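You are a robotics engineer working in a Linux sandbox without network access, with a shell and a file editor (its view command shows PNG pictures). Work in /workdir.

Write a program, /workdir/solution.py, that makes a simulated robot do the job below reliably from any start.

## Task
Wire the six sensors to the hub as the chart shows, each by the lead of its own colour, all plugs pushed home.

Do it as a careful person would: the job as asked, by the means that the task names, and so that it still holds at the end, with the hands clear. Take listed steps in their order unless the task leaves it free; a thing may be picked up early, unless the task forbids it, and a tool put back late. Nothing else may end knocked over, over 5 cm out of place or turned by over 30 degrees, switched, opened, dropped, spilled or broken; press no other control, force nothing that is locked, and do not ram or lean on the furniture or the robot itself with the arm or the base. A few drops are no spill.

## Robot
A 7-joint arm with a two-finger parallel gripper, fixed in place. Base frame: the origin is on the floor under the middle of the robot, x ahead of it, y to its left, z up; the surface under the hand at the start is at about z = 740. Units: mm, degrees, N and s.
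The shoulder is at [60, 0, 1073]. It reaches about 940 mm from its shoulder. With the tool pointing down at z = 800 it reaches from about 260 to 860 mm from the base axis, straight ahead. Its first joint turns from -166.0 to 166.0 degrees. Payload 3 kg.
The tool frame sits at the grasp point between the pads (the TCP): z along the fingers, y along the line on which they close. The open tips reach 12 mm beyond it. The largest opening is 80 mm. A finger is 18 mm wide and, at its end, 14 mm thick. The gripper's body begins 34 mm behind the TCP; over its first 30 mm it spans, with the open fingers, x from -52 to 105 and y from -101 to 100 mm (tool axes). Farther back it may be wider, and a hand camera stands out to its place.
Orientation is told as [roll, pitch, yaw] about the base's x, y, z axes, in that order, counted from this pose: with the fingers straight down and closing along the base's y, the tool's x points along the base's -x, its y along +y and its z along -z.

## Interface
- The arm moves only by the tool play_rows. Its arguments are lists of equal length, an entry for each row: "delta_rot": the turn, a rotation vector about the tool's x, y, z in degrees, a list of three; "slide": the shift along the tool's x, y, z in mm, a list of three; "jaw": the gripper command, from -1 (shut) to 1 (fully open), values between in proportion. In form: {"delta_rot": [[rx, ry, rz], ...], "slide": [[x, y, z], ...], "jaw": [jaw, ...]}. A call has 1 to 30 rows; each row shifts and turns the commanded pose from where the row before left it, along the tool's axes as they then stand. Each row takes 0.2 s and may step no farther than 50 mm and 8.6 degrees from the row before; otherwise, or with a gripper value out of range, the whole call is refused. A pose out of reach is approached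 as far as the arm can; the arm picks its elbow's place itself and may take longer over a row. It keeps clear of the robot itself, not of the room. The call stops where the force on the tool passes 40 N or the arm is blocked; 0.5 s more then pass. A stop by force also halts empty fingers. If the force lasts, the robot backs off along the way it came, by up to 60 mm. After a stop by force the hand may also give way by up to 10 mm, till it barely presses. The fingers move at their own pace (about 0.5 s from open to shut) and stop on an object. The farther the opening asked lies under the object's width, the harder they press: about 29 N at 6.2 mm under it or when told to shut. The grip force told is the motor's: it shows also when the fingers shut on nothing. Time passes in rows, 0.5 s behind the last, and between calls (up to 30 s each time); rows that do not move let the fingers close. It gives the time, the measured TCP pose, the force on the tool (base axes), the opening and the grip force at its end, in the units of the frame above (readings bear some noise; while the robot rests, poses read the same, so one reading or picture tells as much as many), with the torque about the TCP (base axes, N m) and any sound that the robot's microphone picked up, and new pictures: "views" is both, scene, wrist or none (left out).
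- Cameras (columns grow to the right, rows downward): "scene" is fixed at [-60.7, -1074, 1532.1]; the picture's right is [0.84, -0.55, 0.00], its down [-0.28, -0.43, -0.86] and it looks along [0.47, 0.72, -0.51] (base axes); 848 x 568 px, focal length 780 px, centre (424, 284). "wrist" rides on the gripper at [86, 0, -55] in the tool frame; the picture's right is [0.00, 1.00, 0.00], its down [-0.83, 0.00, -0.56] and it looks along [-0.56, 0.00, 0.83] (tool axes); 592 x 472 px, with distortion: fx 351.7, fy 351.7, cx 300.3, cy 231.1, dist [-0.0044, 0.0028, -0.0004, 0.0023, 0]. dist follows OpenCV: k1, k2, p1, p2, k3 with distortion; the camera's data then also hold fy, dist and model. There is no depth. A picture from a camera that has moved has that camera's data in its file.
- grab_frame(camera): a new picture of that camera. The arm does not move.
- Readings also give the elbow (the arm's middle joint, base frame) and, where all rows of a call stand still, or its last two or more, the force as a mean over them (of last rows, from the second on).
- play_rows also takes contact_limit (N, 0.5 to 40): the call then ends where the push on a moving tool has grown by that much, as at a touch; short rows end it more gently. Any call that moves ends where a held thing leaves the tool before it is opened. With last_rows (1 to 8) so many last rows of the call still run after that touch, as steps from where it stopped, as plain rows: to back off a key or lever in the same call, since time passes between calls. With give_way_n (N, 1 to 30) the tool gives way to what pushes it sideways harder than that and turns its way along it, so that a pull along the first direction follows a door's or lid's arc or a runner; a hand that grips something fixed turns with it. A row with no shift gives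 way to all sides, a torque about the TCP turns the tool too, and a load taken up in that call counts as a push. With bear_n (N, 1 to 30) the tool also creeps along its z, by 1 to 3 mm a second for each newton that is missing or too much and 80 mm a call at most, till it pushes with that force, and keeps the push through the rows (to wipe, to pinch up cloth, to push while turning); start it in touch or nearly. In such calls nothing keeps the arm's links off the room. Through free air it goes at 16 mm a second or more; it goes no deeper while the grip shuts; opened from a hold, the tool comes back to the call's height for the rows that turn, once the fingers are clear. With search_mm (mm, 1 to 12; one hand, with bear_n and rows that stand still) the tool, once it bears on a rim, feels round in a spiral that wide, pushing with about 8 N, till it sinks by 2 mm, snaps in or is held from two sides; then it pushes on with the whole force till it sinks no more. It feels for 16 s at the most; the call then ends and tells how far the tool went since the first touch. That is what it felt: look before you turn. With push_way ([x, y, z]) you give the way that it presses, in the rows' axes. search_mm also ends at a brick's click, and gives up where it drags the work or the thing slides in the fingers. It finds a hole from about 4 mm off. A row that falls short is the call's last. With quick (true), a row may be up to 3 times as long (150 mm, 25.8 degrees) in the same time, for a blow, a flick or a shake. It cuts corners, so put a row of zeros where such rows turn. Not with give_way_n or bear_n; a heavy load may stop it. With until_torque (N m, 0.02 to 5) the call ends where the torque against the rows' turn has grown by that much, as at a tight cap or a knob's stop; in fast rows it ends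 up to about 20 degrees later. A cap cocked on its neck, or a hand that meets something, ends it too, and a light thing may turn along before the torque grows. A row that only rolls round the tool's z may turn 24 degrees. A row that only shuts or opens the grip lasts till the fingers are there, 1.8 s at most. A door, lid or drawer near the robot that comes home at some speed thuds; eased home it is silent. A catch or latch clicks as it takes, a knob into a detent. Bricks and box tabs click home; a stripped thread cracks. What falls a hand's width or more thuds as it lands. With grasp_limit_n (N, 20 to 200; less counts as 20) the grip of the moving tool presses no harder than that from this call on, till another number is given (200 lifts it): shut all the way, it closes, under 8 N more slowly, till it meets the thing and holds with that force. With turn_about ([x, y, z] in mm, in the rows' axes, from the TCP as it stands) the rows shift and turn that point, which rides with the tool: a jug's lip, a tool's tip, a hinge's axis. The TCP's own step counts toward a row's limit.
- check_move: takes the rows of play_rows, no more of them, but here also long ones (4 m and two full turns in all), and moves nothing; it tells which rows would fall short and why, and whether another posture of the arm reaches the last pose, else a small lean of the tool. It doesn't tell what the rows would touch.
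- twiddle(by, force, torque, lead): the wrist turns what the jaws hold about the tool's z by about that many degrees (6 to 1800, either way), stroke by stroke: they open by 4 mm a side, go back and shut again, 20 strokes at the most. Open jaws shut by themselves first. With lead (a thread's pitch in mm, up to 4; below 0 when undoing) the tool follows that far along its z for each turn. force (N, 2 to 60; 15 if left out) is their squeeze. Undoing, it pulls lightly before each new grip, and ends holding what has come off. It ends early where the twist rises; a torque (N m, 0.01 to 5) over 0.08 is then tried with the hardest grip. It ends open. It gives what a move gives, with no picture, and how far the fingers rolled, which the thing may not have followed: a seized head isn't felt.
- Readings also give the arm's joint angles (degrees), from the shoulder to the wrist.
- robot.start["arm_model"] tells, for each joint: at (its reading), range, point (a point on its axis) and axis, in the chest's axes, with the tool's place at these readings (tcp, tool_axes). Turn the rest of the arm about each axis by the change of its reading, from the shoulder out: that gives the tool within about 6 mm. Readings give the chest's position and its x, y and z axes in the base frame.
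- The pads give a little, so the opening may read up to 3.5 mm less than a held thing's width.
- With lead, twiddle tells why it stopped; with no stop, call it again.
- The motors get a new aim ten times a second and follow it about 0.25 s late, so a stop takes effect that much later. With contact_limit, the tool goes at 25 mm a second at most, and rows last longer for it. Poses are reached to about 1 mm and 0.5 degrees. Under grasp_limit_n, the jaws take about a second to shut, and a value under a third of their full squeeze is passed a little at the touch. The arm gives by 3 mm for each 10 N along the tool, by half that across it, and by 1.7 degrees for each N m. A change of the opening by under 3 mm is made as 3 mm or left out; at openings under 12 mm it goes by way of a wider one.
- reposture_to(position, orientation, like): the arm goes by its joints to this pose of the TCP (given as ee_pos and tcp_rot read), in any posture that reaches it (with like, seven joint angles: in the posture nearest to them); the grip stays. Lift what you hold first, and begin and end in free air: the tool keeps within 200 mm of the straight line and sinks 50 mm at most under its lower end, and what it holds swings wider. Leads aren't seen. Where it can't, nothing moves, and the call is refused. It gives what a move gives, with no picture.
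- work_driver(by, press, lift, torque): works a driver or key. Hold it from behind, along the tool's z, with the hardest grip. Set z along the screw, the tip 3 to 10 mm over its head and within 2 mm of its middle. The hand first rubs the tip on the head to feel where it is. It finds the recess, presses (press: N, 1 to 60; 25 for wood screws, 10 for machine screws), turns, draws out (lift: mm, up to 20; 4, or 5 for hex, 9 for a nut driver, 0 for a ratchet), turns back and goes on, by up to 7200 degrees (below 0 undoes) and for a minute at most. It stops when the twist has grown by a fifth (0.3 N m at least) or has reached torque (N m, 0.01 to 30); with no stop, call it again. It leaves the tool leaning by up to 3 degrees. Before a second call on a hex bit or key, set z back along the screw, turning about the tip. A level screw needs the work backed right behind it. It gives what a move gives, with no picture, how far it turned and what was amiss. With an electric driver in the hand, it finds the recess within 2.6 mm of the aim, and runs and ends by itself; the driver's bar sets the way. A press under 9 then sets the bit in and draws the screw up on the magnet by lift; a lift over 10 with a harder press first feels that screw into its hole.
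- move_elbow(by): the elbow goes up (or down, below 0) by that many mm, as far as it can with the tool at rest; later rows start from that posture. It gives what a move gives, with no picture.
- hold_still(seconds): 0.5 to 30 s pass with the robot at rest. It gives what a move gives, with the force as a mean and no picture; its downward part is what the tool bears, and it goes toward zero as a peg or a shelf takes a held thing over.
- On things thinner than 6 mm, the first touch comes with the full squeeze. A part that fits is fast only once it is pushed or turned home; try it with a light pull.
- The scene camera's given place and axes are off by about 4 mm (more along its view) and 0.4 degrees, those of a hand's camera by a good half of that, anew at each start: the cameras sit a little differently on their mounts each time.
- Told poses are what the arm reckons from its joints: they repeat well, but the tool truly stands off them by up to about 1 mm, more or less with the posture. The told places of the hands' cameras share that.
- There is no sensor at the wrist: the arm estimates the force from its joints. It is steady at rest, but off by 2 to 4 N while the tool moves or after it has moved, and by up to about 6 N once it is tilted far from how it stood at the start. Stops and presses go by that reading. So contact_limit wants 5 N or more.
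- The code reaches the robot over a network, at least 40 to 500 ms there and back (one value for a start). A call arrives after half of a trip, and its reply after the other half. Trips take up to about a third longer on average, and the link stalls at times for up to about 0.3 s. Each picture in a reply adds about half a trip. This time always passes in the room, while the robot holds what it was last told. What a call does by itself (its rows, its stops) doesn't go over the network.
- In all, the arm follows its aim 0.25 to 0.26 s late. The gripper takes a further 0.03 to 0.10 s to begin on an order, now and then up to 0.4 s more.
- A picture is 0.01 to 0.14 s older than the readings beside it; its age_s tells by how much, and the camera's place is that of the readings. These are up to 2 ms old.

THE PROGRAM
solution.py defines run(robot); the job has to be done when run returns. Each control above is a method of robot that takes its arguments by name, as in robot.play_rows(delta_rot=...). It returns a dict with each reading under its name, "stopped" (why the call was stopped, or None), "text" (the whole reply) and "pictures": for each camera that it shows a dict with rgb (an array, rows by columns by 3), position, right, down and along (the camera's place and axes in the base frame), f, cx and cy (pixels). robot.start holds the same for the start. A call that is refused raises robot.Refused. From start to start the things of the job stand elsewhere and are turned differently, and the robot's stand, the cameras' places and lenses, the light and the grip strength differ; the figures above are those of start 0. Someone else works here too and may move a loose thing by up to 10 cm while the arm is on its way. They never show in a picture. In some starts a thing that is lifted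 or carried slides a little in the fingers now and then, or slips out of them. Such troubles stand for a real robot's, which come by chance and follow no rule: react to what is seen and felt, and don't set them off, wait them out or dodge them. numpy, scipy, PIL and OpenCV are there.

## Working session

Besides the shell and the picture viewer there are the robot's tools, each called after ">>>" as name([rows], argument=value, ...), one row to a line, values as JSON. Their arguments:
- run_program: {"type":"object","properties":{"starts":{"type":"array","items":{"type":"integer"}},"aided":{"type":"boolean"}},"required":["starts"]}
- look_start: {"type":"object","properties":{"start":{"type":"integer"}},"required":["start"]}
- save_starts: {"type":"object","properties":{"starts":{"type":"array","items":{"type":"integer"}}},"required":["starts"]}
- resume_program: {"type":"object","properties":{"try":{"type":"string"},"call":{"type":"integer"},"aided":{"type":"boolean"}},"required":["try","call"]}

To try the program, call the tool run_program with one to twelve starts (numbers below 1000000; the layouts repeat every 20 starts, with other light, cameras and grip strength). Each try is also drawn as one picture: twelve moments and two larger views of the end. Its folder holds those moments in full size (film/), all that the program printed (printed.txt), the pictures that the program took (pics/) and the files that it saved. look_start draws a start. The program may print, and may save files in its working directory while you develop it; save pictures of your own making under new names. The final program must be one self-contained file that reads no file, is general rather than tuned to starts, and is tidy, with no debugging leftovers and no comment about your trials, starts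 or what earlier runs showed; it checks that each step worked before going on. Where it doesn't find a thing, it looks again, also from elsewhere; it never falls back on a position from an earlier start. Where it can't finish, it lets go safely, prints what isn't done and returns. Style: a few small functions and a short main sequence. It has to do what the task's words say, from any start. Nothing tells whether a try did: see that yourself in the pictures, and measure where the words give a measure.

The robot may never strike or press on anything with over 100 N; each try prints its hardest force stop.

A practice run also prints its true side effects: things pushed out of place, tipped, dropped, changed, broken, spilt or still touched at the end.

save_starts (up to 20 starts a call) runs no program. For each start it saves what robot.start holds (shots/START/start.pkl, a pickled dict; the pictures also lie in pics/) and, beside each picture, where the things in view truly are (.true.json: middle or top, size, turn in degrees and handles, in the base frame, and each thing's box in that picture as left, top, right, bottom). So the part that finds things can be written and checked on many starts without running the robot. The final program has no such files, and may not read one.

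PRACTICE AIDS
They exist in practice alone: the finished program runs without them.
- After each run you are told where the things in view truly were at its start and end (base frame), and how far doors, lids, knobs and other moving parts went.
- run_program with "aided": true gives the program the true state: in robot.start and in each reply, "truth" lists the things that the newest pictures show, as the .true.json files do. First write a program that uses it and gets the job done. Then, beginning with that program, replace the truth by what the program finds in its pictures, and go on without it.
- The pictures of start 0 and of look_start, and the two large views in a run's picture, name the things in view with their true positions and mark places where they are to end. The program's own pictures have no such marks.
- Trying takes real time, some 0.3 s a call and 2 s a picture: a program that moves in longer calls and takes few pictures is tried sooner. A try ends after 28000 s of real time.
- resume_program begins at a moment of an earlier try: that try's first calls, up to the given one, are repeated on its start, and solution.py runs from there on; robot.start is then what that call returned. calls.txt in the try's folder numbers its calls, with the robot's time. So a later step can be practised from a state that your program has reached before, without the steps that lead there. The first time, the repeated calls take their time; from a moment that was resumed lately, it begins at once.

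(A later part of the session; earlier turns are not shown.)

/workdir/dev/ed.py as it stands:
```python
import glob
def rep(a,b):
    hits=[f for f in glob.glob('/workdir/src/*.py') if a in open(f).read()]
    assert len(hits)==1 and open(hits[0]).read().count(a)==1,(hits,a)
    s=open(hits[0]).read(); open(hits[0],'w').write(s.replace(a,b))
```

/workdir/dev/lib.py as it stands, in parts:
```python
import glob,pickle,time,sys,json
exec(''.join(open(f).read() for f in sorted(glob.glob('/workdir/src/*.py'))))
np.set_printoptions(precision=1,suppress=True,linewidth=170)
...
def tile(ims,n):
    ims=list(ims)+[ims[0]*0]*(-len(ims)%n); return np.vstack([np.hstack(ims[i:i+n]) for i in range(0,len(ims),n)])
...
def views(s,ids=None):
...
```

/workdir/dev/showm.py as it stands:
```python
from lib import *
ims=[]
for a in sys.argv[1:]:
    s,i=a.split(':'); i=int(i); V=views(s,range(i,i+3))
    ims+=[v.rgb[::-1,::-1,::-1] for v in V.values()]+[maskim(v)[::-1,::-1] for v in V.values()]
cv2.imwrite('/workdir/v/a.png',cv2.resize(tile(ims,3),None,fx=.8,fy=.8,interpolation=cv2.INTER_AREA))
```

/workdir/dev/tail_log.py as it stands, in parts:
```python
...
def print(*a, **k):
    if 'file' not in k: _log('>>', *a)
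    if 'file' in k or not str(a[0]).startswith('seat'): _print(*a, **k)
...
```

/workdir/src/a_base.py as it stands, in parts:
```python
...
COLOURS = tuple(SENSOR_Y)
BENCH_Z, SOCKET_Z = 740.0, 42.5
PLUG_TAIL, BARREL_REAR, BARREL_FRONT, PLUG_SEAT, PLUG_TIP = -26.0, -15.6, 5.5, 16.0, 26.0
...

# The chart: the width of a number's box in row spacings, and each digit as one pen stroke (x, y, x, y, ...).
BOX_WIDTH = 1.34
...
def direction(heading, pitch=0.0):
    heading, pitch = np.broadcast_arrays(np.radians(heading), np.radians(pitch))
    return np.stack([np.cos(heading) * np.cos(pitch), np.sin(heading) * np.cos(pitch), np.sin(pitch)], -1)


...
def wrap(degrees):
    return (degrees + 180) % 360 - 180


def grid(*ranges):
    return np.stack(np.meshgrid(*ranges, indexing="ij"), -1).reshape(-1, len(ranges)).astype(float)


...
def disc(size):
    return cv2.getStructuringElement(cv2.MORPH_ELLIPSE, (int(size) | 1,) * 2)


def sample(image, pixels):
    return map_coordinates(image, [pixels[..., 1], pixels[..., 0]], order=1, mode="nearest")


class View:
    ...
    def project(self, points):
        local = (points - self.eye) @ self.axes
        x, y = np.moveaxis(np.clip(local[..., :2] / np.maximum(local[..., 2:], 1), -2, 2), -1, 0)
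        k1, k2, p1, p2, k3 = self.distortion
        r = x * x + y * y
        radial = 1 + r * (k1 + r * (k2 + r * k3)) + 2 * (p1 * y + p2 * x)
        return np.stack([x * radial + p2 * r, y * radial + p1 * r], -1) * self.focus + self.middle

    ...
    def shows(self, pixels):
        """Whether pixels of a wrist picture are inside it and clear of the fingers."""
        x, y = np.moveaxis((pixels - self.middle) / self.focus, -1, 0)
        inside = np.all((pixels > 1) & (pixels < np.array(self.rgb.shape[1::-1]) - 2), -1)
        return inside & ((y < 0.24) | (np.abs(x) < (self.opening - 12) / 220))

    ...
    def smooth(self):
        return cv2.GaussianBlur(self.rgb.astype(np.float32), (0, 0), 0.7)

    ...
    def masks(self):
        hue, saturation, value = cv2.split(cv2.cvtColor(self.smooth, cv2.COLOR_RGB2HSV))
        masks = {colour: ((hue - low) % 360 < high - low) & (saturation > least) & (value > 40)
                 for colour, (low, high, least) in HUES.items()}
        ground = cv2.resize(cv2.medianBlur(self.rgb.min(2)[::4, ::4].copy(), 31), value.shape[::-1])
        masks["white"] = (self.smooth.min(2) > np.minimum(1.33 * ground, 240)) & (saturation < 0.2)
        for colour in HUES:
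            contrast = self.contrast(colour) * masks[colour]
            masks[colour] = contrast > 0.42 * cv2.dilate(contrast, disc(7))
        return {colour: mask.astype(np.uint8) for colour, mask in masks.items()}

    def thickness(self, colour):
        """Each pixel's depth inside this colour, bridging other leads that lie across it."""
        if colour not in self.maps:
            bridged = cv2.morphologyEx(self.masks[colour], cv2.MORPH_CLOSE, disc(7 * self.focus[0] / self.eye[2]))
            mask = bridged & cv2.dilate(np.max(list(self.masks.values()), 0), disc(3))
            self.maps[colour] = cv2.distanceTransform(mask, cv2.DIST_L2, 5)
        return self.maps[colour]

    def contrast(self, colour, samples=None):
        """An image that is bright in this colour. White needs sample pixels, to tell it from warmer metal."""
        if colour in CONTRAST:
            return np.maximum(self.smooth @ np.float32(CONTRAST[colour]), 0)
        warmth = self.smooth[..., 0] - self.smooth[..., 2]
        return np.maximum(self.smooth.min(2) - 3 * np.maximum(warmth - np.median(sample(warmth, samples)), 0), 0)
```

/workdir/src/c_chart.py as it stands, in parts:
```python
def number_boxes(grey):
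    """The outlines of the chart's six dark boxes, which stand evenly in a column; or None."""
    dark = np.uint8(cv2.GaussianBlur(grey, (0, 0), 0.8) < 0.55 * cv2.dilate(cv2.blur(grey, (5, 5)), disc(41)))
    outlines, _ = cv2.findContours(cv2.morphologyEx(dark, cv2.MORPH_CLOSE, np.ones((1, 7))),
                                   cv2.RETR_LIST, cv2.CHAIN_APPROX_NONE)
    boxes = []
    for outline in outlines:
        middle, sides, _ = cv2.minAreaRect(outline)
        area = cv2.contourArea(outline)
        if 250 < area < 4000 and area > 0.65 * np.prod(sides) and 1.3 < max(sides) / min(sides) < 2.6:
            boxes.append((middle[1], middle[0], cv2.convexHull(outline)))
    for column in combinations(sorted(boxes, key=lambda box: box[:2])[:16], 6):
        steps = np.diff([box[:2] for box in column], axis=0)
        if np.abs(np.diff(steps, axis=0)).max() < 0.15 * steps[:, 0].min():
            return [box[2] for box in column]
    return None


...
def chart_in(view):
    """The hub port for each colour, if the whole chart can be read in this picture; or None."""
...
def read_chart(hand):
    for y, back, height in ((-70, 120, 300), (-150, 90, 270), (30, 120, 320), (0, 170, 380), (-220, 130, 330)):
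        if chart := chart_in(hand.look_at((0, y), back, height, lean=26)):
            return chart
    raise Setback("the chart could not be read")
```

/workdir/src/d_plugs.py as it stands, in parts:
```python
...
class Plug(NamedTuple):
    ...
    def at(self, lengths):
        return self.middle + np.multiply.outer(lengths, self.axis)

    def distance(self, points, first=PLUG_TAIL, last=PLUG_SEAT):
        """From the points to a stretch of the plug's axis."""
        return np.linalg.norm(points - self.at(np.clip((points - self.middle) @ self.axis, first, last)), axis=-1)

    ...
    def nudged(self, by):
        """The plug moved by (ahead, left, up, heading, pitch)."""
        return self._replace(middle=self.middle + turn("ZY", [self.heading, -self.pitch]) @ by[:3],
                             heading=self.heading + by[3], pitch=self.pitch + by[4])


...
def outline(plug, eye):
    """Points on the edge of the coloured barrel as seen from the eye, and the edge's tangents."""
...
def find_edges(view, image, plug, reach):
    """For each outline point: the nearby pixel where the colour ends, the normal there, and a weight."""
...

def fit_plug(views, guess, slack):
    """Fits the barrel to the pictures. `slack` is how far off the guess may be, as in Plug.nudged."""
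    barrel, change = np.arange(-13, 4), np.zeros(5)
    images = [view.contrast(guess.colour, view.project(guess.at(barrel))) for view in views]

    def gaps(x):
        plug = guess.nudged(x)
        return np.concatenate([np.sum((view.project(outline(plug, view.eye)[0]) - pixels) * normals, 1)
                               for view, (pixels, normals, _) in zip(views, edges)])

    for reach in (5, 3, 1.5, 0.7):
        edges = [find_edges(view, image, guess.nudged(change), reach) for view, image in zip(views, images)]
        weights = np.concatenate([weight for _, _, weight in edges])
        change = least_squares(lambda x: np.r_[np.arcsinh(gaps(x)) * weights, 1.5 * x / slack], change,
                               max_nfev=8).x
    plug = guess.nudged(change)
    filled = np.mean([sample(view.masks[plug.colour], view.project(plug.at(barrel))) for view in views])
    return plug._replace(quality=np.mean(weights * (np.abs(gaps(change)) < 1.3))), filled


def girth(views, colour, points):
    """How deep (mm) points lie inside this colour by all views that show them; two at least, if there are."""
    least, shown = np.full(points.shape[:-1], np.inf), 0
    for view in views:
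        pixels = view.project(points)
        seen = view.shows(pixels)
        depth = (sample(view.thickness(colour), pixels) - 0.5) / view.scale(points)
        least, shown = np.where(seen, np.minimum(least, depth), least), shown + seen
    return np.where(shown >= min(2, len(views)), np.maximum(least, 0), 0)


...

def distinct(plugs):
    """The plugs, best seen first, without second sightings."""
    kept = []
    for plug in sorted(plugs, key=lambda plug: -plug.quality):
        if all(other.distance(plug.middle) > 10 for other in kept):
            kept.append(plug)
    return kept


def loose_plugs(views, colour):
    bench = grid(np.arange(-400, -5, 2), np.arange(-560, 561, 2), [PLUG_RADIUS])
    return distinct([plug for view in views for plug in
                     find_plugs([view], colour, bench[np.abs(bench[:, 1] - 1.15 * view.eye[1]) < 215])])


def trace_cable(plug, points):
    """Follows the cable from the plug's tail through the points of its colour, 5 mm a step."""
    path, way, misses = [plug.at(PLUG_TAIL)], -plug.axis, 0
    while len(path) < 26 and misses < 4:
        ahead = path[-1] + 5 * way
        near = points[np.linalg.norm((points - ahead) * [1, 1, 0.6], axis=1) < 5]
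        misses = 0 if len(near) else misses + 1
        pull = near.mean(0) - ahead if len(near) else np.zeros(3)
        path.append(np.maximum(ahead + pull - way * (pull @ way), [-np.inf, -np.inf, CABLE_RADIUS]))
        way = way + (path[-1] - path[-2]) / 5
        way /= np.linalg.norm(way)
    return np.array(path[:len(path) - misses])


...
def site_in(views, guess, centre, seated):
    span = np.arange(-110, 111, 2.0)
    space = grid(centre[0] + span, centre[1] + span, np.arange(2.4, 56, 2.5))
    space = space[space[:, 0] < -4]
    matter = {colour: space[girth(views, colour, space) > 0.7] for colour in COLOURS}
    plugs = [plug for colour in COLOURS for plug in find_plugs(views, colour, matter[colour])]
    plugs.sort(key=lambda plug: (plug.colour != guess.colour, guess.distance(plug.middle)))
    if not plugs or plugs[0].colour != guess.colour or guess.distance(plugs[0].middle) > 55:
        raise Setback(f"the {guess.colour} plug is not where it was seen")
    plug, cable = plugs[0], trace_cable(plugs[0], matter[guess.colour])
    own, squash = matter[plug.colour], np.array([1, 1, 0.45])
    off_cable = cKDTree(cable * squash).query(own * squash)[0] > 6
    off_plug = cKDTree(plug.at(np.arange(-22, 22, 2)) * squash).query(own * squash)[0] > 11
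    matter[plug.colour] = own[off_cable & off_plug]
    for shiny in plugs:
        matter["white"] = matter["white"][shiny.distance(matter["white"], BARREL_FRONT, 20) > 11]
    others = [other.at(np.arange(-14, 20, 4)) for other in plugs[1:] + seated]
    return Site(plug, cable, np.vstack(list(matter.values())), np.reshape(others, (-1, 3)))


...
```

View /workdir/v/a.png

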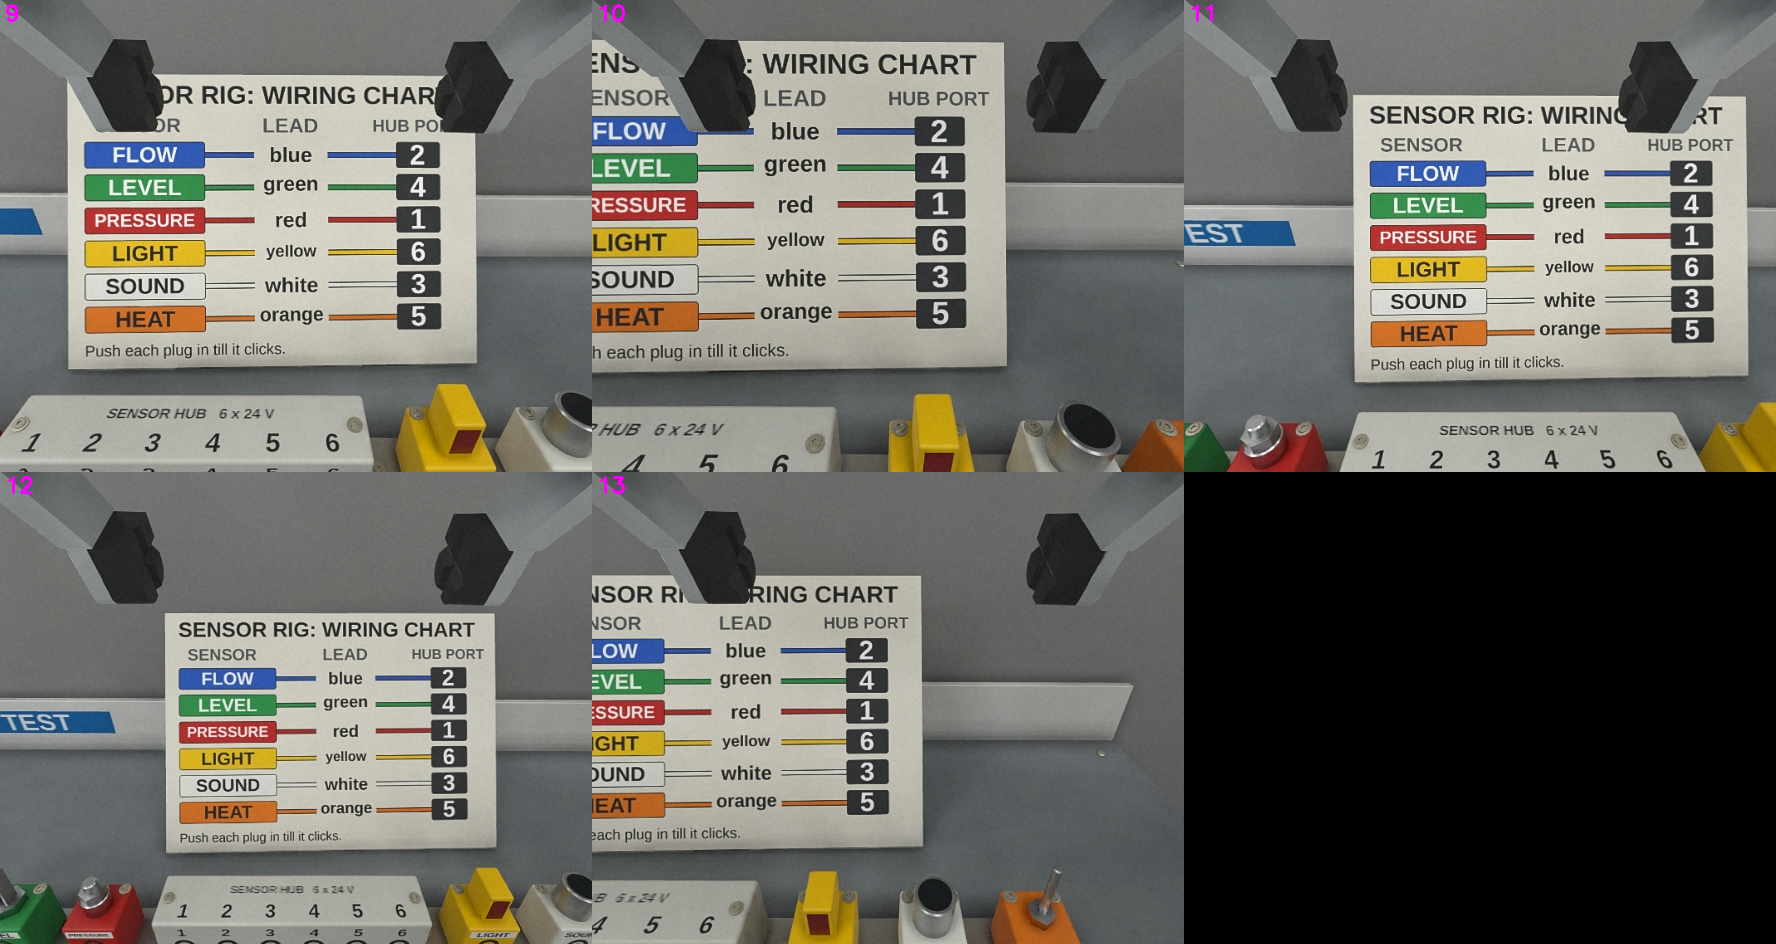

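```bash
cd /workdir && cat > dev/t2.py <<'E'
from lib import *
import lib,re
o=lib.linear_sum_assignment; info=[]
def f(l,**k):
    r,c=o(l,**k); m=min(l[i,c[i]]+l[j,c[j]]-l[i,c[j]]-l[j,c[i]] for i in range(6) for j in range(i)); info.append(((l[r,c]*100).round(),round(m,2))); return r,c
lib.linear_sum_assignment=f
G=[]; og=lib.glyph
def g(ink):
    r=og(ink); G.append(r.reshape(33,25)); return r
lib.glyph=g
ims=[]
for r in sorted(glob.glob('/workdir/runs/'+sys.argv[1]+'*')):
    ids=[int(x) for x in re.findall(r'chart v (\d+)',open(r+'/log.txt').read())]
    for i,v in views(r.split('/')[-1],ids).items():
        info.clear(); c=chart_in(v); ok=c=={'orange': 5, 'white': 3, 'yellow': 6, 'red': 1, 'green': 4, 'blue': 2}
        print(r[-8:],i,number_boxes(v.rgb.max(2)) is not None,info,ok or c)
        if not ok:
            grey=v.rgb.max(2); dark = np.uint8(cv2.GaussianBlur(grey, (0, 0), 0.8) < 0.55 * cv2.dilate(cv2.blur(grey, (5, 5)), disc(41))); ims.append(cv2.morphologyEx(dark, cv2.MORPH_CLOSE, np.ones((1, 7)))*255)
if ims: cv2.imwrite('/workdir/v/a.png',tile(ims[:6],3))
cv2.imwrite('/workdir/v/b.png',cv2.resize(tile([np.clip(x*2000+60,0,255).astype(np.uint8) for x in G[:72]],24),None,fx=2,fy=2))
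E
python3 dev/t2.py 008
```

```text
8_start1 9 False [] None
8_start1 10 False [] None
8_start1 11 True [(array([92., 96., 96., 98., 95., 97.], dtype=float32), np.float32(0.14))] True
8_start2 9 False [] None
8_start2 10 False [] None
8_start2 11 False [] None
8_start2 12 True [(array([95., 98., 98., 98., 95., 96.], dtype=float32), np.float32(0.15))] True
8_start3 9 False [] None
8_start3 10 False [] None
8_start3 11 False [] None
8_start3 12 False [] None
8_start3 13 False [] None
8_start5 9 True [(array([90., 97., 97., 97., 95., 98.], dtype=float32), np.float32(0.12))] True
```

View /workdir/v/a.png

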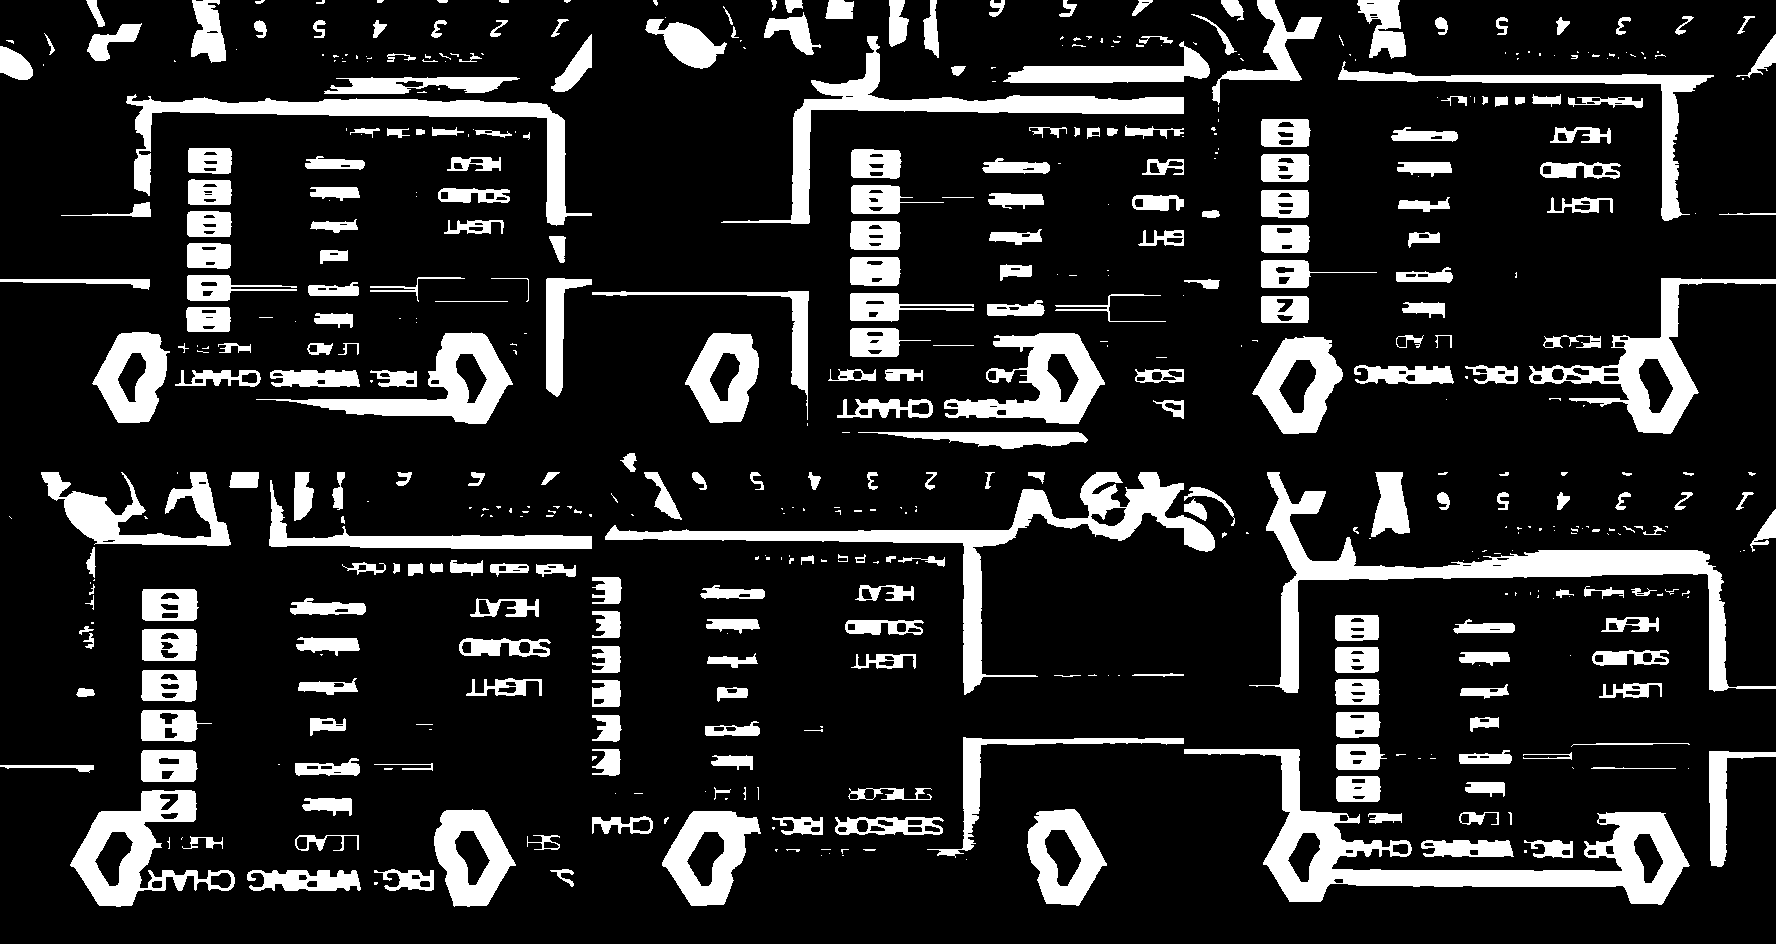

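```bash
cd /workdir && grep SURVEY runs/008_start2/log.txt | grep -o "^\[[0-9]*\|w-255([^)]*)" | tr '\n' ' ' | cut -c300-700; python3 dev/showm.py 2:153 5:77
```

```text
20,-109,-15) [189 w-255(-20,-109,-16) [203 w-255(-63,-148,4) [210 w-255(-63,-149,5) [217 w-255(-63,-149,5) [224 w-255(-63,-149,5) [242 w-255(-9,-87,-43) [249 w-255(-9,-86,-43) [256 w-255(-9,-86,-44) [263 w-255(-9,-86,-43) [270 w-255(-10,-87,-44) [277 w-255(-9,-87,-43) [284 w-255(-9,-86,-45) [291 w-255(-9,-87,-43) [298 w-255(-9,-86,-44) [305 w-255(-9,-87,-43) [312 w-255(-9,-86,-44) [319 w-255(-9,-87
```

View /workdir/v/a.png

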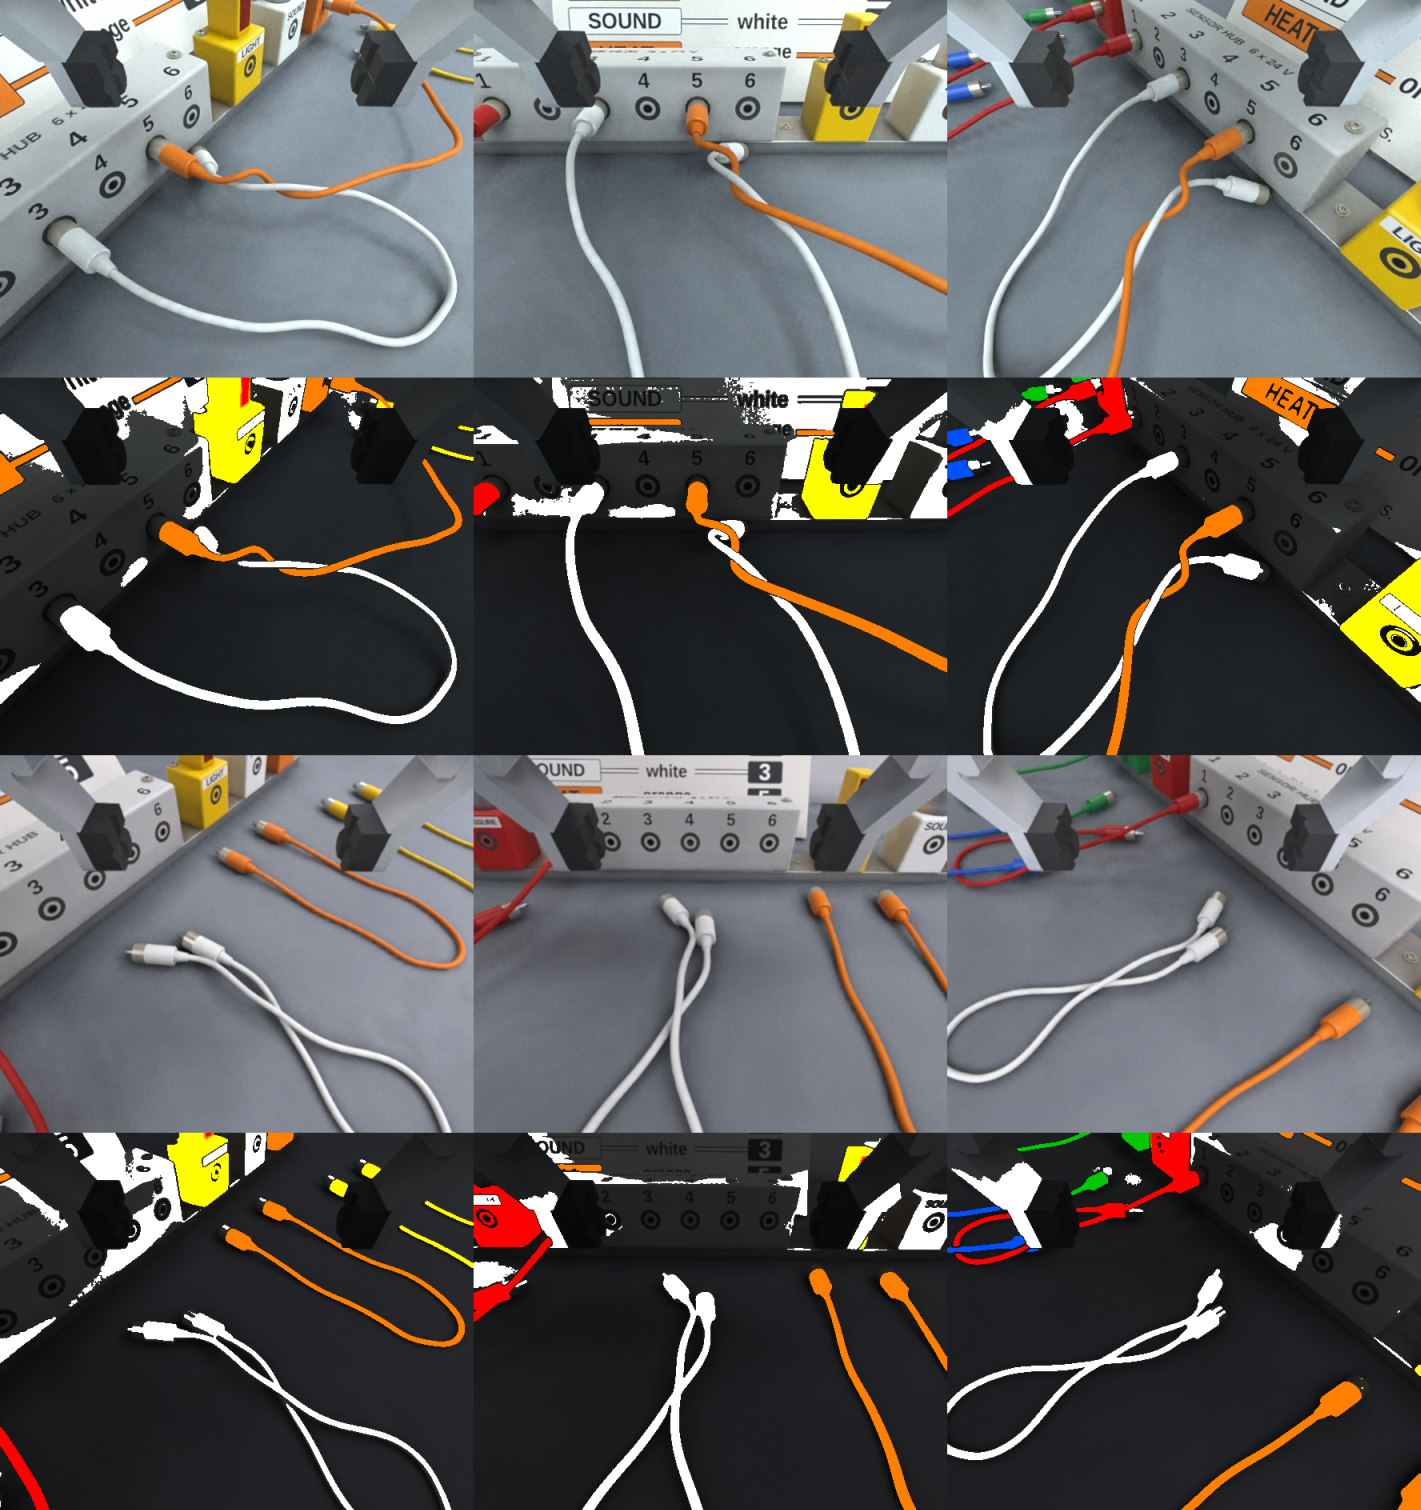

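```bash
cd /workdir/dev; cp -r ../src ../v/src_008; python3 - <<'E'
from ed import rep
def between(f,a,b,new):
    f='/workdir/src/'+f; s=open(f).read(); i=s.index(a); j=s.index(b,i) if b else len(s); open(f,'w').write(s[:i]+new+s[j:])
open('ed.py','a').write('''
def between(a,b,new):
    hits=[f for f in glob.glob('/workdir/src/*.py') if a in open(f).read()]
    assert len(hits)==1,(hits,a)
    f=hits[0]; s=open(f).read(); i=s.index(a); j=s.index(b,i) if b else len(s); open(f,'w').write(s[:i]+new+s[j:])
''')
rep("740.0, 42.5","740.0, 42.0")
rep('''    outlines, _ = cv2.findContours(cv2.morphologyEx(dark, cv2.MORPH_CLOSE, np.ones((1, 7))),
                                   cv2.RETR_LIST, cv2.CHAIN_APPROX_NONE)
''','''    _, gaps, stats, _ = cv2.connectedComponentsWithStats(1 - cv2.morphologyEx(dark, cv2.MORPH_CLOSE, np.ones((1, 13))))
    solid = np.uint8((gaps == 0) | (stats[gaps, cv2.CC_STAT_AREA] < 400))
    outlines, _ = cv2.findContours(cv2.morphologyEx(solid, cv2.MORPH_OPEN, np.ones((11, 5))),
                                   cv2.RETR_LIST, cv2.CHAIN_APPROX_NONE)
''')
rep("((-70, 120, 300), (-150, 90, 270), (30, 120, 320), (0, 170, 380), (-220, 130, 330))","((-70, 130, 320), (0, 170, 380), (-150, 110, 300), (40, 120, 320), (-220, 150, 360))")
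between('a_base.py','    def thickness','    def contrast','''    def evidence(self, colour, points):
        """1 where a point shows this colour, -1 where it shows the bare bench, 0 where it may be hidden."""
        if colour not in self.maps:
            covered = cv2.dilate(np.max([self.masks[other] for other in COLOURS if other != colour], 0), disc(3))
            self.maps[colour] = np.where(self.masks[colour], 1, np.float32(covered) - 1)
        pixels = self.project(points)
        return sample(self.maps[colour], pixels) * self.shows(pixels)

''')
rep('''        masks["white"] = (self.smooth.min(2) > np.minimum(1.33 * ground, 240)) & (saturation < 0.2)
''','''        masks["white"] = (self.smooth.min(2) > np.minimum(1.33 * ground, 240)) & (saturation < 0.2)
''')
rep('''# The chart: the width''','''# What a plug looks like: (length along it, distance to either side, weight for its colour being there).
PROBES = np.array([(length, side * aside, weight) for side in (-1, 1) for lengths, aside, weight in (
    ((-13, -9, -5, -1, 3), 5.7, 1.5), ((-10, 0), 2, 0.75), ((-19, -23, -28, -34), 0.5, 0.9),
    ((-13, -5, 3), 9.5, -1), ((-25,), 7, -1), ((15, 24), 3, -1.2)) for length in lengths])

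# The chart: the width''')
between('d_plugs.py','def fit_plug','def distinct','''def fit_plug(views, guess, slack, reaches=(2, 1.2, 0.7)):
    """Fits the barrel's outline to the pictures. `slack` is how far off the guess may be, as in Plug.nudged."""
    images = [view.contrast(guess.colour, view.project(guess.at(np.arange(-13, 4)))) for view in views]
    change = np.zeros(5)

    def gaps(x):
        plug = guess.nudged(x)
        return np.concatenate([np.sum((view.project(outline(plug, view.eye)[0]) - pixels) * normals, 1)
                               for view, (pixels, normals, _) in zip(views, edges)])

    for reach in reaches:
        edges = [find_edges(view, image, guess.nudged(change), reach) for view, image in zip(views, images)]
        weights = np.concatenate([weight for _, _, weight in edges])
        change = least_squares(lambda x: np.r_[np.arctan(gaps(x)) * weights, 1.5 * x / slack], change, max_nfev=8).x
    return guess.nudged(change)._replace(quality=np.mean(weights * (np.abs(gaps(change)) < 1.3)))


def votes(view, colour, middles, axes):
    """The probes' votes for plugs with these middles and axes; they sum to 1 for a plug in plain view."""
    middles, axes = middles[..., None, :], axes[..., None, :]
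    sides = np.cross(axes, view.eye - middles)
    sides /= np.linalg.norm(sides, axis=-1, keepdims=True) + 1e-9
    points = middles + PROBES[:, :1] * axes + PROBES[:, 1:2] * sides
    return view.evidence(colour, points) * PROBES[:, 2] / np.abs(PROBES[:, 2]).sum()


def likeness(views, colour, middles, axes):
    return np.mean([votes(view, colour, middles, axes).sum(-1) for view in views], 0)


def gainsaid(view, plug):
    """Whether the picture shows that the plug is not there."""
    return np.minimum(votes(view, plug.colour, plug.middle, plug.axis), 0).sum() < -0.33


def plug_near(views, colour, core):
    """The likeliest plug whose barrel is about here; from a single view, one that lies flat."""
    solid = len(views) > 1
    ways = grid(np.arange(-180, 180, 6), np.arange(-60, 61, 10) if solid else [0])
    shifts = grid(np.arange(-3, 4), np.arange(-3, 4), np.arange(-3, 4) if solid else [0])
    axes = direction(*ways.T)
    for _ in range(2):
        buried = np.maximum(-core[2] - np.minimum(31 * axes[:, 2], -21 * axes[:, 2]), 0)
        way = np.argmax(likeness(views, colour, core + 5 * axes, axes) - np.abs(ways[:, 1]) / 600 - buried / 20)
        core = core + shifts[np.argmax(likeness(views, colour, core + shifts + 5 * axes[way], axes[way])
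                                       - np.linalg.norm(shifts, axis=1) / 500)]
    plug = Plug(colour, core + 5 * axes[way], *ways[way])
    if likeness(views, colour, plug.middle, plug.axis) > 0.4:
        plug = fit_plug(views, plug, [3, 3, 3, 9, 9] if solid else [3, 3, 0.3, 9, 1])
    return plug._replace(heading=wrap(plug.heading), quality=likeness(views, colour, plug.middle, plug.axis))


def find_plugs(views, colour, points):
    """The plugs among these points of one colour, best seen first."""
    around = 4.5 * direction(np.arange(0, 360, 30))
    bulk = np.mean([view.evidence(colour, points[:, None] + around).mean(1) for view in views], 0)
    points, plugs = points[np.argsort(-bulk)[:np.sum(bulk > 0.4)]], []
    while len(points) and len(plugs) < 8:
        plugs.append(plug_near(views, colour, points[:20][np.linalg.norm(points[:20] - points[0], axis=1) < 9].mean(0)))
        points = points[np.linalg.norm(points - points[0], axis=1) > 9]
        if plugs[-1].quality > 0.75:
            points = points[plugs[-1].distance(points) > 11]
    return distinct([plug for plug in plugs if plug.quality > 0.45])


''')
rep('''    return distinct([plug for view in views for plug in
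                     find_plugs([view], colour, bench[np.abs(bench[:, 1] - 1.15 * view.eye[1]) < 215])])
''','''    plugs = []
    for view in views:
        near = bench[np.abs(bench[:, 1] - 1.15 * view.eye[1]) < 215]
        plugs += find_plugs([view], colour, near[view.evidence(colour, near) > 0.5])
    return distinct(plugs)
''')
rep('''    matter = {colour: space[girth(views, colour, space) > 0.7] for colour in COLOURS}
''','''    for view in views:
        pixels = view.project(space)
        space = space[(sample(np.max(list(view.masks.values()), 0), pixels) > 0) | ~view.shows(pixels)]
    matter = {colour: space[sum(view.evidence(colour, space) for view in views) > 1.9] for colour in COLOURS}
''')
rep("while len(path) < 26 and misses < 4:","while len(path) < 34 and misses < 5:")
E
cd ..; python3 dev/t2.py 008 | cut -c1-150; cat > dev/t7.py <<'E'
# all plugs found in inspect triples against the truth
from lib import *
import lib,re
got=[]; of=lib.find_plugs
def f(v,c,p):
    r=of(v,c,p); got.extend(r); return r
lib.find_plugs=f
good=[];bad=[];k=int(sys.argv[2]) if len(sys.argv)>2 else 1
for r in sorted(glob.glob('/workdir/runs/'+sys.argv[1]+'*')):
    L=open(r+'/log.txt').read(); seen=set()
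    for m in list(re.finditer(r'SURVEY v(\d+).*\n.*JOB dt\S+ (\w+)\[(.*?)\] h(\S+)',L))[::k]:
        i=int(m[1])+1; g=Plug(m[2],np.array(m[3].split(),float),float(m[4])); key=(g.colour,*(g.middle[:2]/8).round())
        if key in seen: continue
        seen.add(key); vs=list(views(r.split('/')[-1],range(i,i+3)).values()); got.clear(); t=time.time(); cen=np.minimum(g.at(-30),[-60,np.inf,0])
        try: s=site_in(vs,g,cen,[])
        except Setback as e: print(r[-8:],i,e); s=None
        T=[(x['name'][:-5],(x['centre']-vs[0].origin)@vs[0].frame,(x['yaw']+90-np.degrees(np.arctan2(vs[0].frame[1,0],vs[0].frame[0,0]))),x['tilt']-90) for v in vs for x in v.truth if x['name'].endswith('plug') and 'yaw' in x and 'tilt' in x]
        for p in got:
            c=[x for x in T if x[0]==p.colour]
            if not c: continue
            x=min(c,key=lambda x:np.linalg.norm(x[1]-p.middle)); d=np.linalg.norm(x[1]-p.middle); dh=(p.heading-x[2]+90)%180-90; dp=p.pitch-x[3]
            main=s is not None and p is s.plug
            (good if d<8 else bad).append(p.quality)
            if (main and (d>3 or abs(dh)>5 or abs(dp)>4 or len(s.cable)<8)) or (d>8 and p.quality>.55): print(r[-8:],i,'MAIN' if main else '',p.colour,p.middle,f'h{p.heading:.0f} p{p.pitch:.0f} q{p.quality:.2f} d{d:.1f} dh{dh:.0f} dp{dp:.0f}',len(s.cable) if main else '',f'{time.time()-t:.1f}s')
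print(np.histogram(good,np.arange(.4,1.01,.1))[0],np.histogram(bad,np.arange(.4,1.01,.1))[0])
E
time python3 dev/t7.py 008
```

```text
8_start1 9 True [(array([91., 97., 96., 96., 94., 97.], dtype=float32), np.float32(0.12))] True
8_start1 10 True [(array([93., 97., 96., 97., 93., 96.], dtype=float32), np.float32(0.14))] True
8_start1 11 True [(array([92., 96., 95., 97., 95., 96.], dtype=float32), np.float32(0.13))] True
8_start2 9 True [(array([93., 97., 96., 97., 94., 96.], dtype=float32), np.float32(0.14))] True
8_start2 10 False [] None
8_start2 11 False [] None
8_start2 12 True [(array([95., 98., 97., 98., 94., 95.], dtype=float32), np.float32(0.15))] True
8_start3 9 True [(array([93., 97., 95., 97., 94., 97.], dtype=float32), np.float32(0.16))] True
8_start3 10 True [(array([91., 97., 96., 97., 94., 97.], dtype=float32), np.float32(0.12))] True
8_start3 11 True [(array([94., 97., 95., 97., 94., 95.], dtype=float32), np.float32(0.15))] True
8_start3 12 True [(array([89., 97., 96., 97., 94., 96.], dtype=float32), np.float32(0.12))] True
8_start3 13 True [(array([93., 96., 95., 97., 93., 96.], dtype=float32), np.float32(0.14))] True
8_start5 9 True [(array([90., 97., 97., 97., 94., 97.], dtype=float32), np.float32(0.12))] True
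8_start1 15  white [-95.8 -38.2  22.1] h151 p34 q0.58 d21.1 dh-4 dp34  1.6s
8_start1 32  red [  4.6 158.9  20.9] h-56 p-27 q0.76 d88.2 dh73 dp-27  2.3s
8_start1 32  red [ -4.9 154.   31.1] h-96 p7 q0.67 d79.9 dh33 dp7  2.3s
8_start1 32  red [-84.8  50.9  18.7] h165 p48 q0.67 d13.8 dh-74 dp48  2.3s
8_start1 42  green [ -1.6 240.3  27.5] h-96 p8 q0.69 d72.1 dh71 dp8  3.0s
8_start1 42  green [-10.2 243.8  32.8] h162 p2 q0.63 d66.5 dh-32 dp2  3.0s
8_start1 42  green [ -4.8 237.9  49.4] h-170 p41 q0.59 d81.0 dh-3 dp41  3.0s
8_start1 42  red [ -0.6 158.6  26.2] h-93 p5 q0.74 d86.3 dh59 dp12  3.0s
8_start1 42  red [ -6.  194.4  28.1] h112 p4 q0.60 d68.9 dh84 dp11  3.0s
8_start1 50 MAIN red [-74.   51.9  14. ] h62 p-14 q0.99 d2.1 dh2 dp6 30 1.4s
8_start1 72  blue [-7.8 61.2 32.8] h33 p-52 q0.62 d13.7 dh33 dp-53  1.4s
8_start1 79  green [-58.9 291.3  18.4] h-155 p57 q0.68 d20.2 dh12 dp57  1.7s
8_start1 87  blue [-39.2  57.4  47.3] h177 p24 q0.60 d23.3 dh-3 dp23  2.7s
8_start1 87 MAIN red [-125.9   79.2   11.3] h-38 p-12 q0.52 d13.6 dh41 dp11 1 2.7s
8_start1 95  yellow [  -5.  -163.8   31.7] h126 p36 q0.64 d135.5 dh-87 dp36  1.7s
8_start1 95  yellow [  -1.8 -189.3   28.4] h-98 p13 q0.58 d115.2 dh49 dp13  1.7s
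8_start1 115  blue [-39.1  56.4  47.3] h-175 p23 q0.59 d23.3 dh5 dp23  3.3s
8_start1 123  blue [-6.8 62.2 33.9] h37 p-46 q0.55 d14.0 dh37 dp-47  4.0s
8_start1 130  yellow [ -91.5 -118.8   18.9] h159 p49 q0.68 d18.7 dh-64 dp49  3.5s
8_start1 142  yellow [ -91.8 -115.1   21.4] h154 p51 q0.63 d20.1 dh-70 dp51  2.7s
8_start1 165  white [  -8.5 -255.    43.2] h-1 p2 q0.68 d8.6 dh-1 dp2  3.2s
8_start1 165  white [  -5.5 -266.5   25.4] h160 p0 q0.59 d23.3 dh-20 dp0  3.2s
8_start1 177  yellow [ -10.1 -184.9   34.7] h-71 p-15 q0.62 d108.3 dh-64 dp-15  1.9s
8_start1 185  yellow [   4.8 -191.6   21.3] h-83 p-6 q0.71 d100.6 dh-83 dp-6  3.1s
8_start1 185  yellow [  -4.5 -191.6   33.3] h-89 p0 q0.61 d97.2 dh-89 dp0  3.1s
8_start1 218 MAIN yellow [-150.3  -25.4    9.3] h-2 p3 q0.93 d2.0 dh-0 dp3 6 1.4s
8_start1 226  blue [ -1.  316.9  29.2] h-87 p1 q0.63 d27.0 dh-88 dp2  3.1s
8_start1 226  blue [  1.7 353.   25. ] h81 p2 q0.63 d31.8 dh80 dp3  3.1s
8_start1 226  blue [-23.  339.8  41.6] h130 p-9 q0.59 d8.1 dh-51 dp-8  3.1s
8_start1 226  blue [-12.  345.5  42.4] h77 p-6 q0.57 d12.4 dh76 dp-5  3.1s
8_start1 226  green [  3.3 239.5  23. ] h-67 p-26 q0.66 d74.5 dh-80 dp-26  3.1s
8_start1 237  blue [ -5.3 323.6  33.3] h-127 p42 q0.60 d18.3 dh52 dp41  2.9s
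8_start1 237  blue [ -8.3 352.8  27.4] h129 p7 q0.55 d25.5 dh-52 dp6  2.9s
8_start1 237  green [  1.3 236.9  24.8] h-89 p-7 q0.64 d110.7 dh23 dp-7  2.9s
8_start1 244  blue [ -0.4 314.   28.2] h-90 p-4 q0.63 d29.8 dh89 dp-3  3.2s
8_start1 244  blue [-15.2 341.4  37.6] h129 p1 q0.62 d8.8 dh-52 dp2  3.2s
8_start1 244  blue [-35.5 337.8  45.3] h166 p5 q0.59 d19.0 dh-15 dp6  3.2s
8_start1 244  blue [ -9.1 352.6  31.9] h174 p41 q0.56 d22.7 dh-7 dp42  3.2s
8_start1 244  green [  0.1 272.2  28.1] h86 p-5 q0.67 d62.3 dh20 dp-5  3.2s
8_start1 244  green [ -0.5 233.7  28.3] h-92 p1 q0.59 d91.4 dh22 dp1  3.2s
8_start1 244  red [-33.6 176.9  41.4] h158 p3 q0.66 d16.8 dh-22 dp2  3.2s
8_start1 244  red [ -5.6 178.5  26.5] h142 p25 q0.62 d20.0 dh-38 dp24  3.2s
8_start1 244  red [ -2.2 197.8  31. ] h96 p8 q0.56 d30.0 dh-84 dp7  3.2s
8_start2 24 MAIN red [-33.4   8.8   9.5] h-13 p6 q0.94 d1.9 dh-2 dp6 26 1.5s
8_start2 40  green [-76.2 219.4  10.8] h173 p9 q0.69 d16.0 dh11 dp9  1.8s
8_start2 46  yellow [   3.8 -190.3   21.6] h-88 p-0 q0.74 d155.5 dh79 dp-0  2.9s
8_start2 46  yellow [  -5.3 -194.4   31.5] h-100 p10 q0.63 d148.8 dh67 dp10  2.9s
8_start2 46  white [  -3.7 -240.2   30.1] h101 p13 q0.76 d121.9 dh86 dp13  2.9s
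8_start2 64  yellow [  -6.1 -191.2   30.3] h-105 p14 q0.66 d151.0 dh62 dp14  3.3s
8_start2 64  white [   0.5 -271.8   24.3] h-83 p-5 q0.67 d167.2 dh-70 dp-5  3.3s
8_start2 108  yellow [ -10.1 -162.    41.5] h-165 p32 q0.56 d177.5 dh2 dp32  1.9s
8_start2 153  yellow [  -2.3 -170.4   25.2] h-142 p28 q0.55 d170.6 dh25 dp28  2.8s
8_start2 153 MAIN white [-16.6 -83.5  14.3] h-33 p-26 q0.67 d1.1 dh-40 dp-1 31 2.8s
8_start5 13  blue [  0.9 346.4  22.5] h108 p11 q0.66 d210.7 dh-43 dp11  3.6s
8_start5 13  blue [ -0.4 318.8  24. ] h-100 p1 q0.65 d190.9 dh-71 dp1  3.6s
8_start5 13  blue [ -9.3 345.9  34.6] h92 p2 q0.59 d204.6 dh-59 dp2  3.6s
8_start5 13  green [  5.4 239.   20.1] h-80 p-6 q0.70 d81.3 dh86 dp-6  3.6s
8_start5 13  red [-11.3 188.4  33.9] h-173 p-0 q0.62 d90.4 dh32 dp-0  3.6s
8_start5 21  white [-73.    9.4  18.1] h151 p20 q0.61 d19.5 dh0 dp20  2.5s
8_start5 63  blue [-161.9  199.3   16.7] h-163 p45 q0.66 d19.9 dh46 dp45  3.2s
8_start5 63  red [-18.7 157.8  42. ] h-117 p22 q0.57 d73.5 dh88 dp22  3.2s
8_start5 63  white [-74.9  -2.9  21.3] h161 p40 q0.58 d16.8 dh-47 dp40  3.2s
8_start5 71 the white plug is not where it was seen
8_start5 91 MAIN white [-68.3  -7.5   9. ] h70 p4 q0.91 d2.3 dh2 dp4 30 1.6s
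8_start5 115  yellow [   3.  -158.6   24. ] h86 p-1 q0.77 d166.0 dh-78 dp-1  2.8s
8_start5 115  yellow [  -5.1 -186.6   33.9] h-88 p-4 q0.62 d141.0 dh-72 dp-4  2.8s
8_start5 115  white [   1.8 -237.7   25.1] h86 p-3 q0.64 d256.9 dh86 dp-3  2.8s
8_start5 123  yellow [-120.9 -345.2   18.9] h146 p54 q0.71 d13.0 dh-17 dp54  2.7s
8_start5 131  yellow [   1.  -158.5   28.3] h66 p-6 q0.66 d66.8 dh66 dp-7  2.7s
8_start5 131  yellow [  -4.9 -192.6   32.5] h-93 p3 q0.60 d98.0 dh87 dp2  2.7s
8_start5 131  white [   4.2 -271.1   21.9] h-76 p-13 q0.73 d290.5 dh-76 dp-13  2.7s
8_start5 131  white [  -9.1 -237.2   37.8] h121 p35 q0.70 d255.3 dh-59 dp35  2.7s
8_start5 146  yellow [-121.4 -344.9   19.6] h153 p42 q0.66 d14.6 dh27 dp42  1.9s
8_start5 146  white [ -17.6 -266.1   32.1] h171 p-10 q0.58 d284.2 dh-9 dp-10  1.9s
8_start5 154  red [-94.2 139.2  20.1] h-154 p49 q0.68 d20.3 dh64 dp49  3.8s
8_start5 162  blue [-188.7  140.    19.2] h-175 p46 q0.56 d18.3 dh31 dp46  1.8s
8_start5 162  green [-89.8 202.   15.6] h-165 p31 q0.74 d23.7 dh2 dp31  1.8s
8_start5 162  red [-90.2 146.9  11.4] h144 p12 q0.67 d16.8 dh2 dp12  1.8s
8_start5 162  red [-95.9 139.3  20.2] h169 p30 q0.56 d21.8 dh27 dp30  1.8s
8_start5 181 MAIN blue [-99.3  -6.   14.6] h-76 p27 q0.89 d2.0 dh-33 dp10 5 3.2s
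8_start5 181  white [-41.3  17.1  52.6] h-167 p35 q0.58 d26.9 dh13 dp35  3.2s
8_start5 188 MAIN blue [-146.1   22.8    9.8] h19 p-4 q0.91 d1.5 dh41 dp0 5 0.6s
8_start5 196  green [ -9.  266.3  30. ] h-162 p-23 q0.63 d18.3 dh18 dp-25  2.7s
8_start5 196  green [ -9.9 247.2  28.2] h-104 p-48 q0.56 d16.4 dh76 dp-50  2.7s
8_start5 196  red [  2.8 157.7  24.5] h-80 p-1 q0.74 d68.4 dh-79 dp-2  2.7s
8_start5 196  red [ -6.6 191.3  34.2] h85 p-4 q0.58 d88.6 dh-53 dp-4  2.7s
8_start5 196  red [ -4.3 160.6  49.7] h170 p40 q0.55 d67.9 dh-9 dp39  2.7s
8_start5 204  red [  1.3 188.7  25.4] h65 p-22 q0.72 d91.3 dh-73 dp-22  3.2s
8_start5 204  red [ -0.9 157.   27.8] h-97 p8 q0.70 d66.0 dh84 dp7  3.2s
8_start5 216  green [ -1.4 234.4  30.2] h-95 p10 q0.56 d27.1 dh85 dp8  2.1s
8_start5 216  red [-31.9  96.2  45.6] h155 p32 q0.70 d16.3 dh-25 dp30  2.1s
8_start5 216  red [  0.9 190.9  27.6] h77 p-15 q0.64 d53.8 dh-67 dp-15  2.1s
8_start5 224  green [-12.6 242.7  32.1] h169 p-12 q0.58 d15.4 dh-11 dp-14  2.7s
8_start5 224  red [ -0.  194.3  27.2] h86 p3 q0.68 d90.7 dh-55 dp3  2.7s
8_start5 224  red [ -4.7 153.5  32.4] h-85 p0 q0.66 d61.0 dh-85 dp-2  2.7s
8_start5 234  green [ -6.4 241.4  30.4] h172 p-41 q0.65 d19.6 dh-9 dp-43  3.0s
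8_start5 234  green [-16.7 239.2  42. ] h-165 p41 q0.58 d14.9 dh15 dp39  3.0s
8_start5 234 MAIN red [-88.5 156.6  10.5] h-25 p-9 q0.93 d2.0 dh6 dp-0 8 3.0s
8_start5 234  red [  4.1 189.7  22.4] h74 p-11 q0.71 d99.5 dh74 dp-13  3.0s
[ 2  7 13 17 33 70] [41 77 45 14  0  0]
real	2m20.320s
user	2m25.408s
sys	0m0.984s
```

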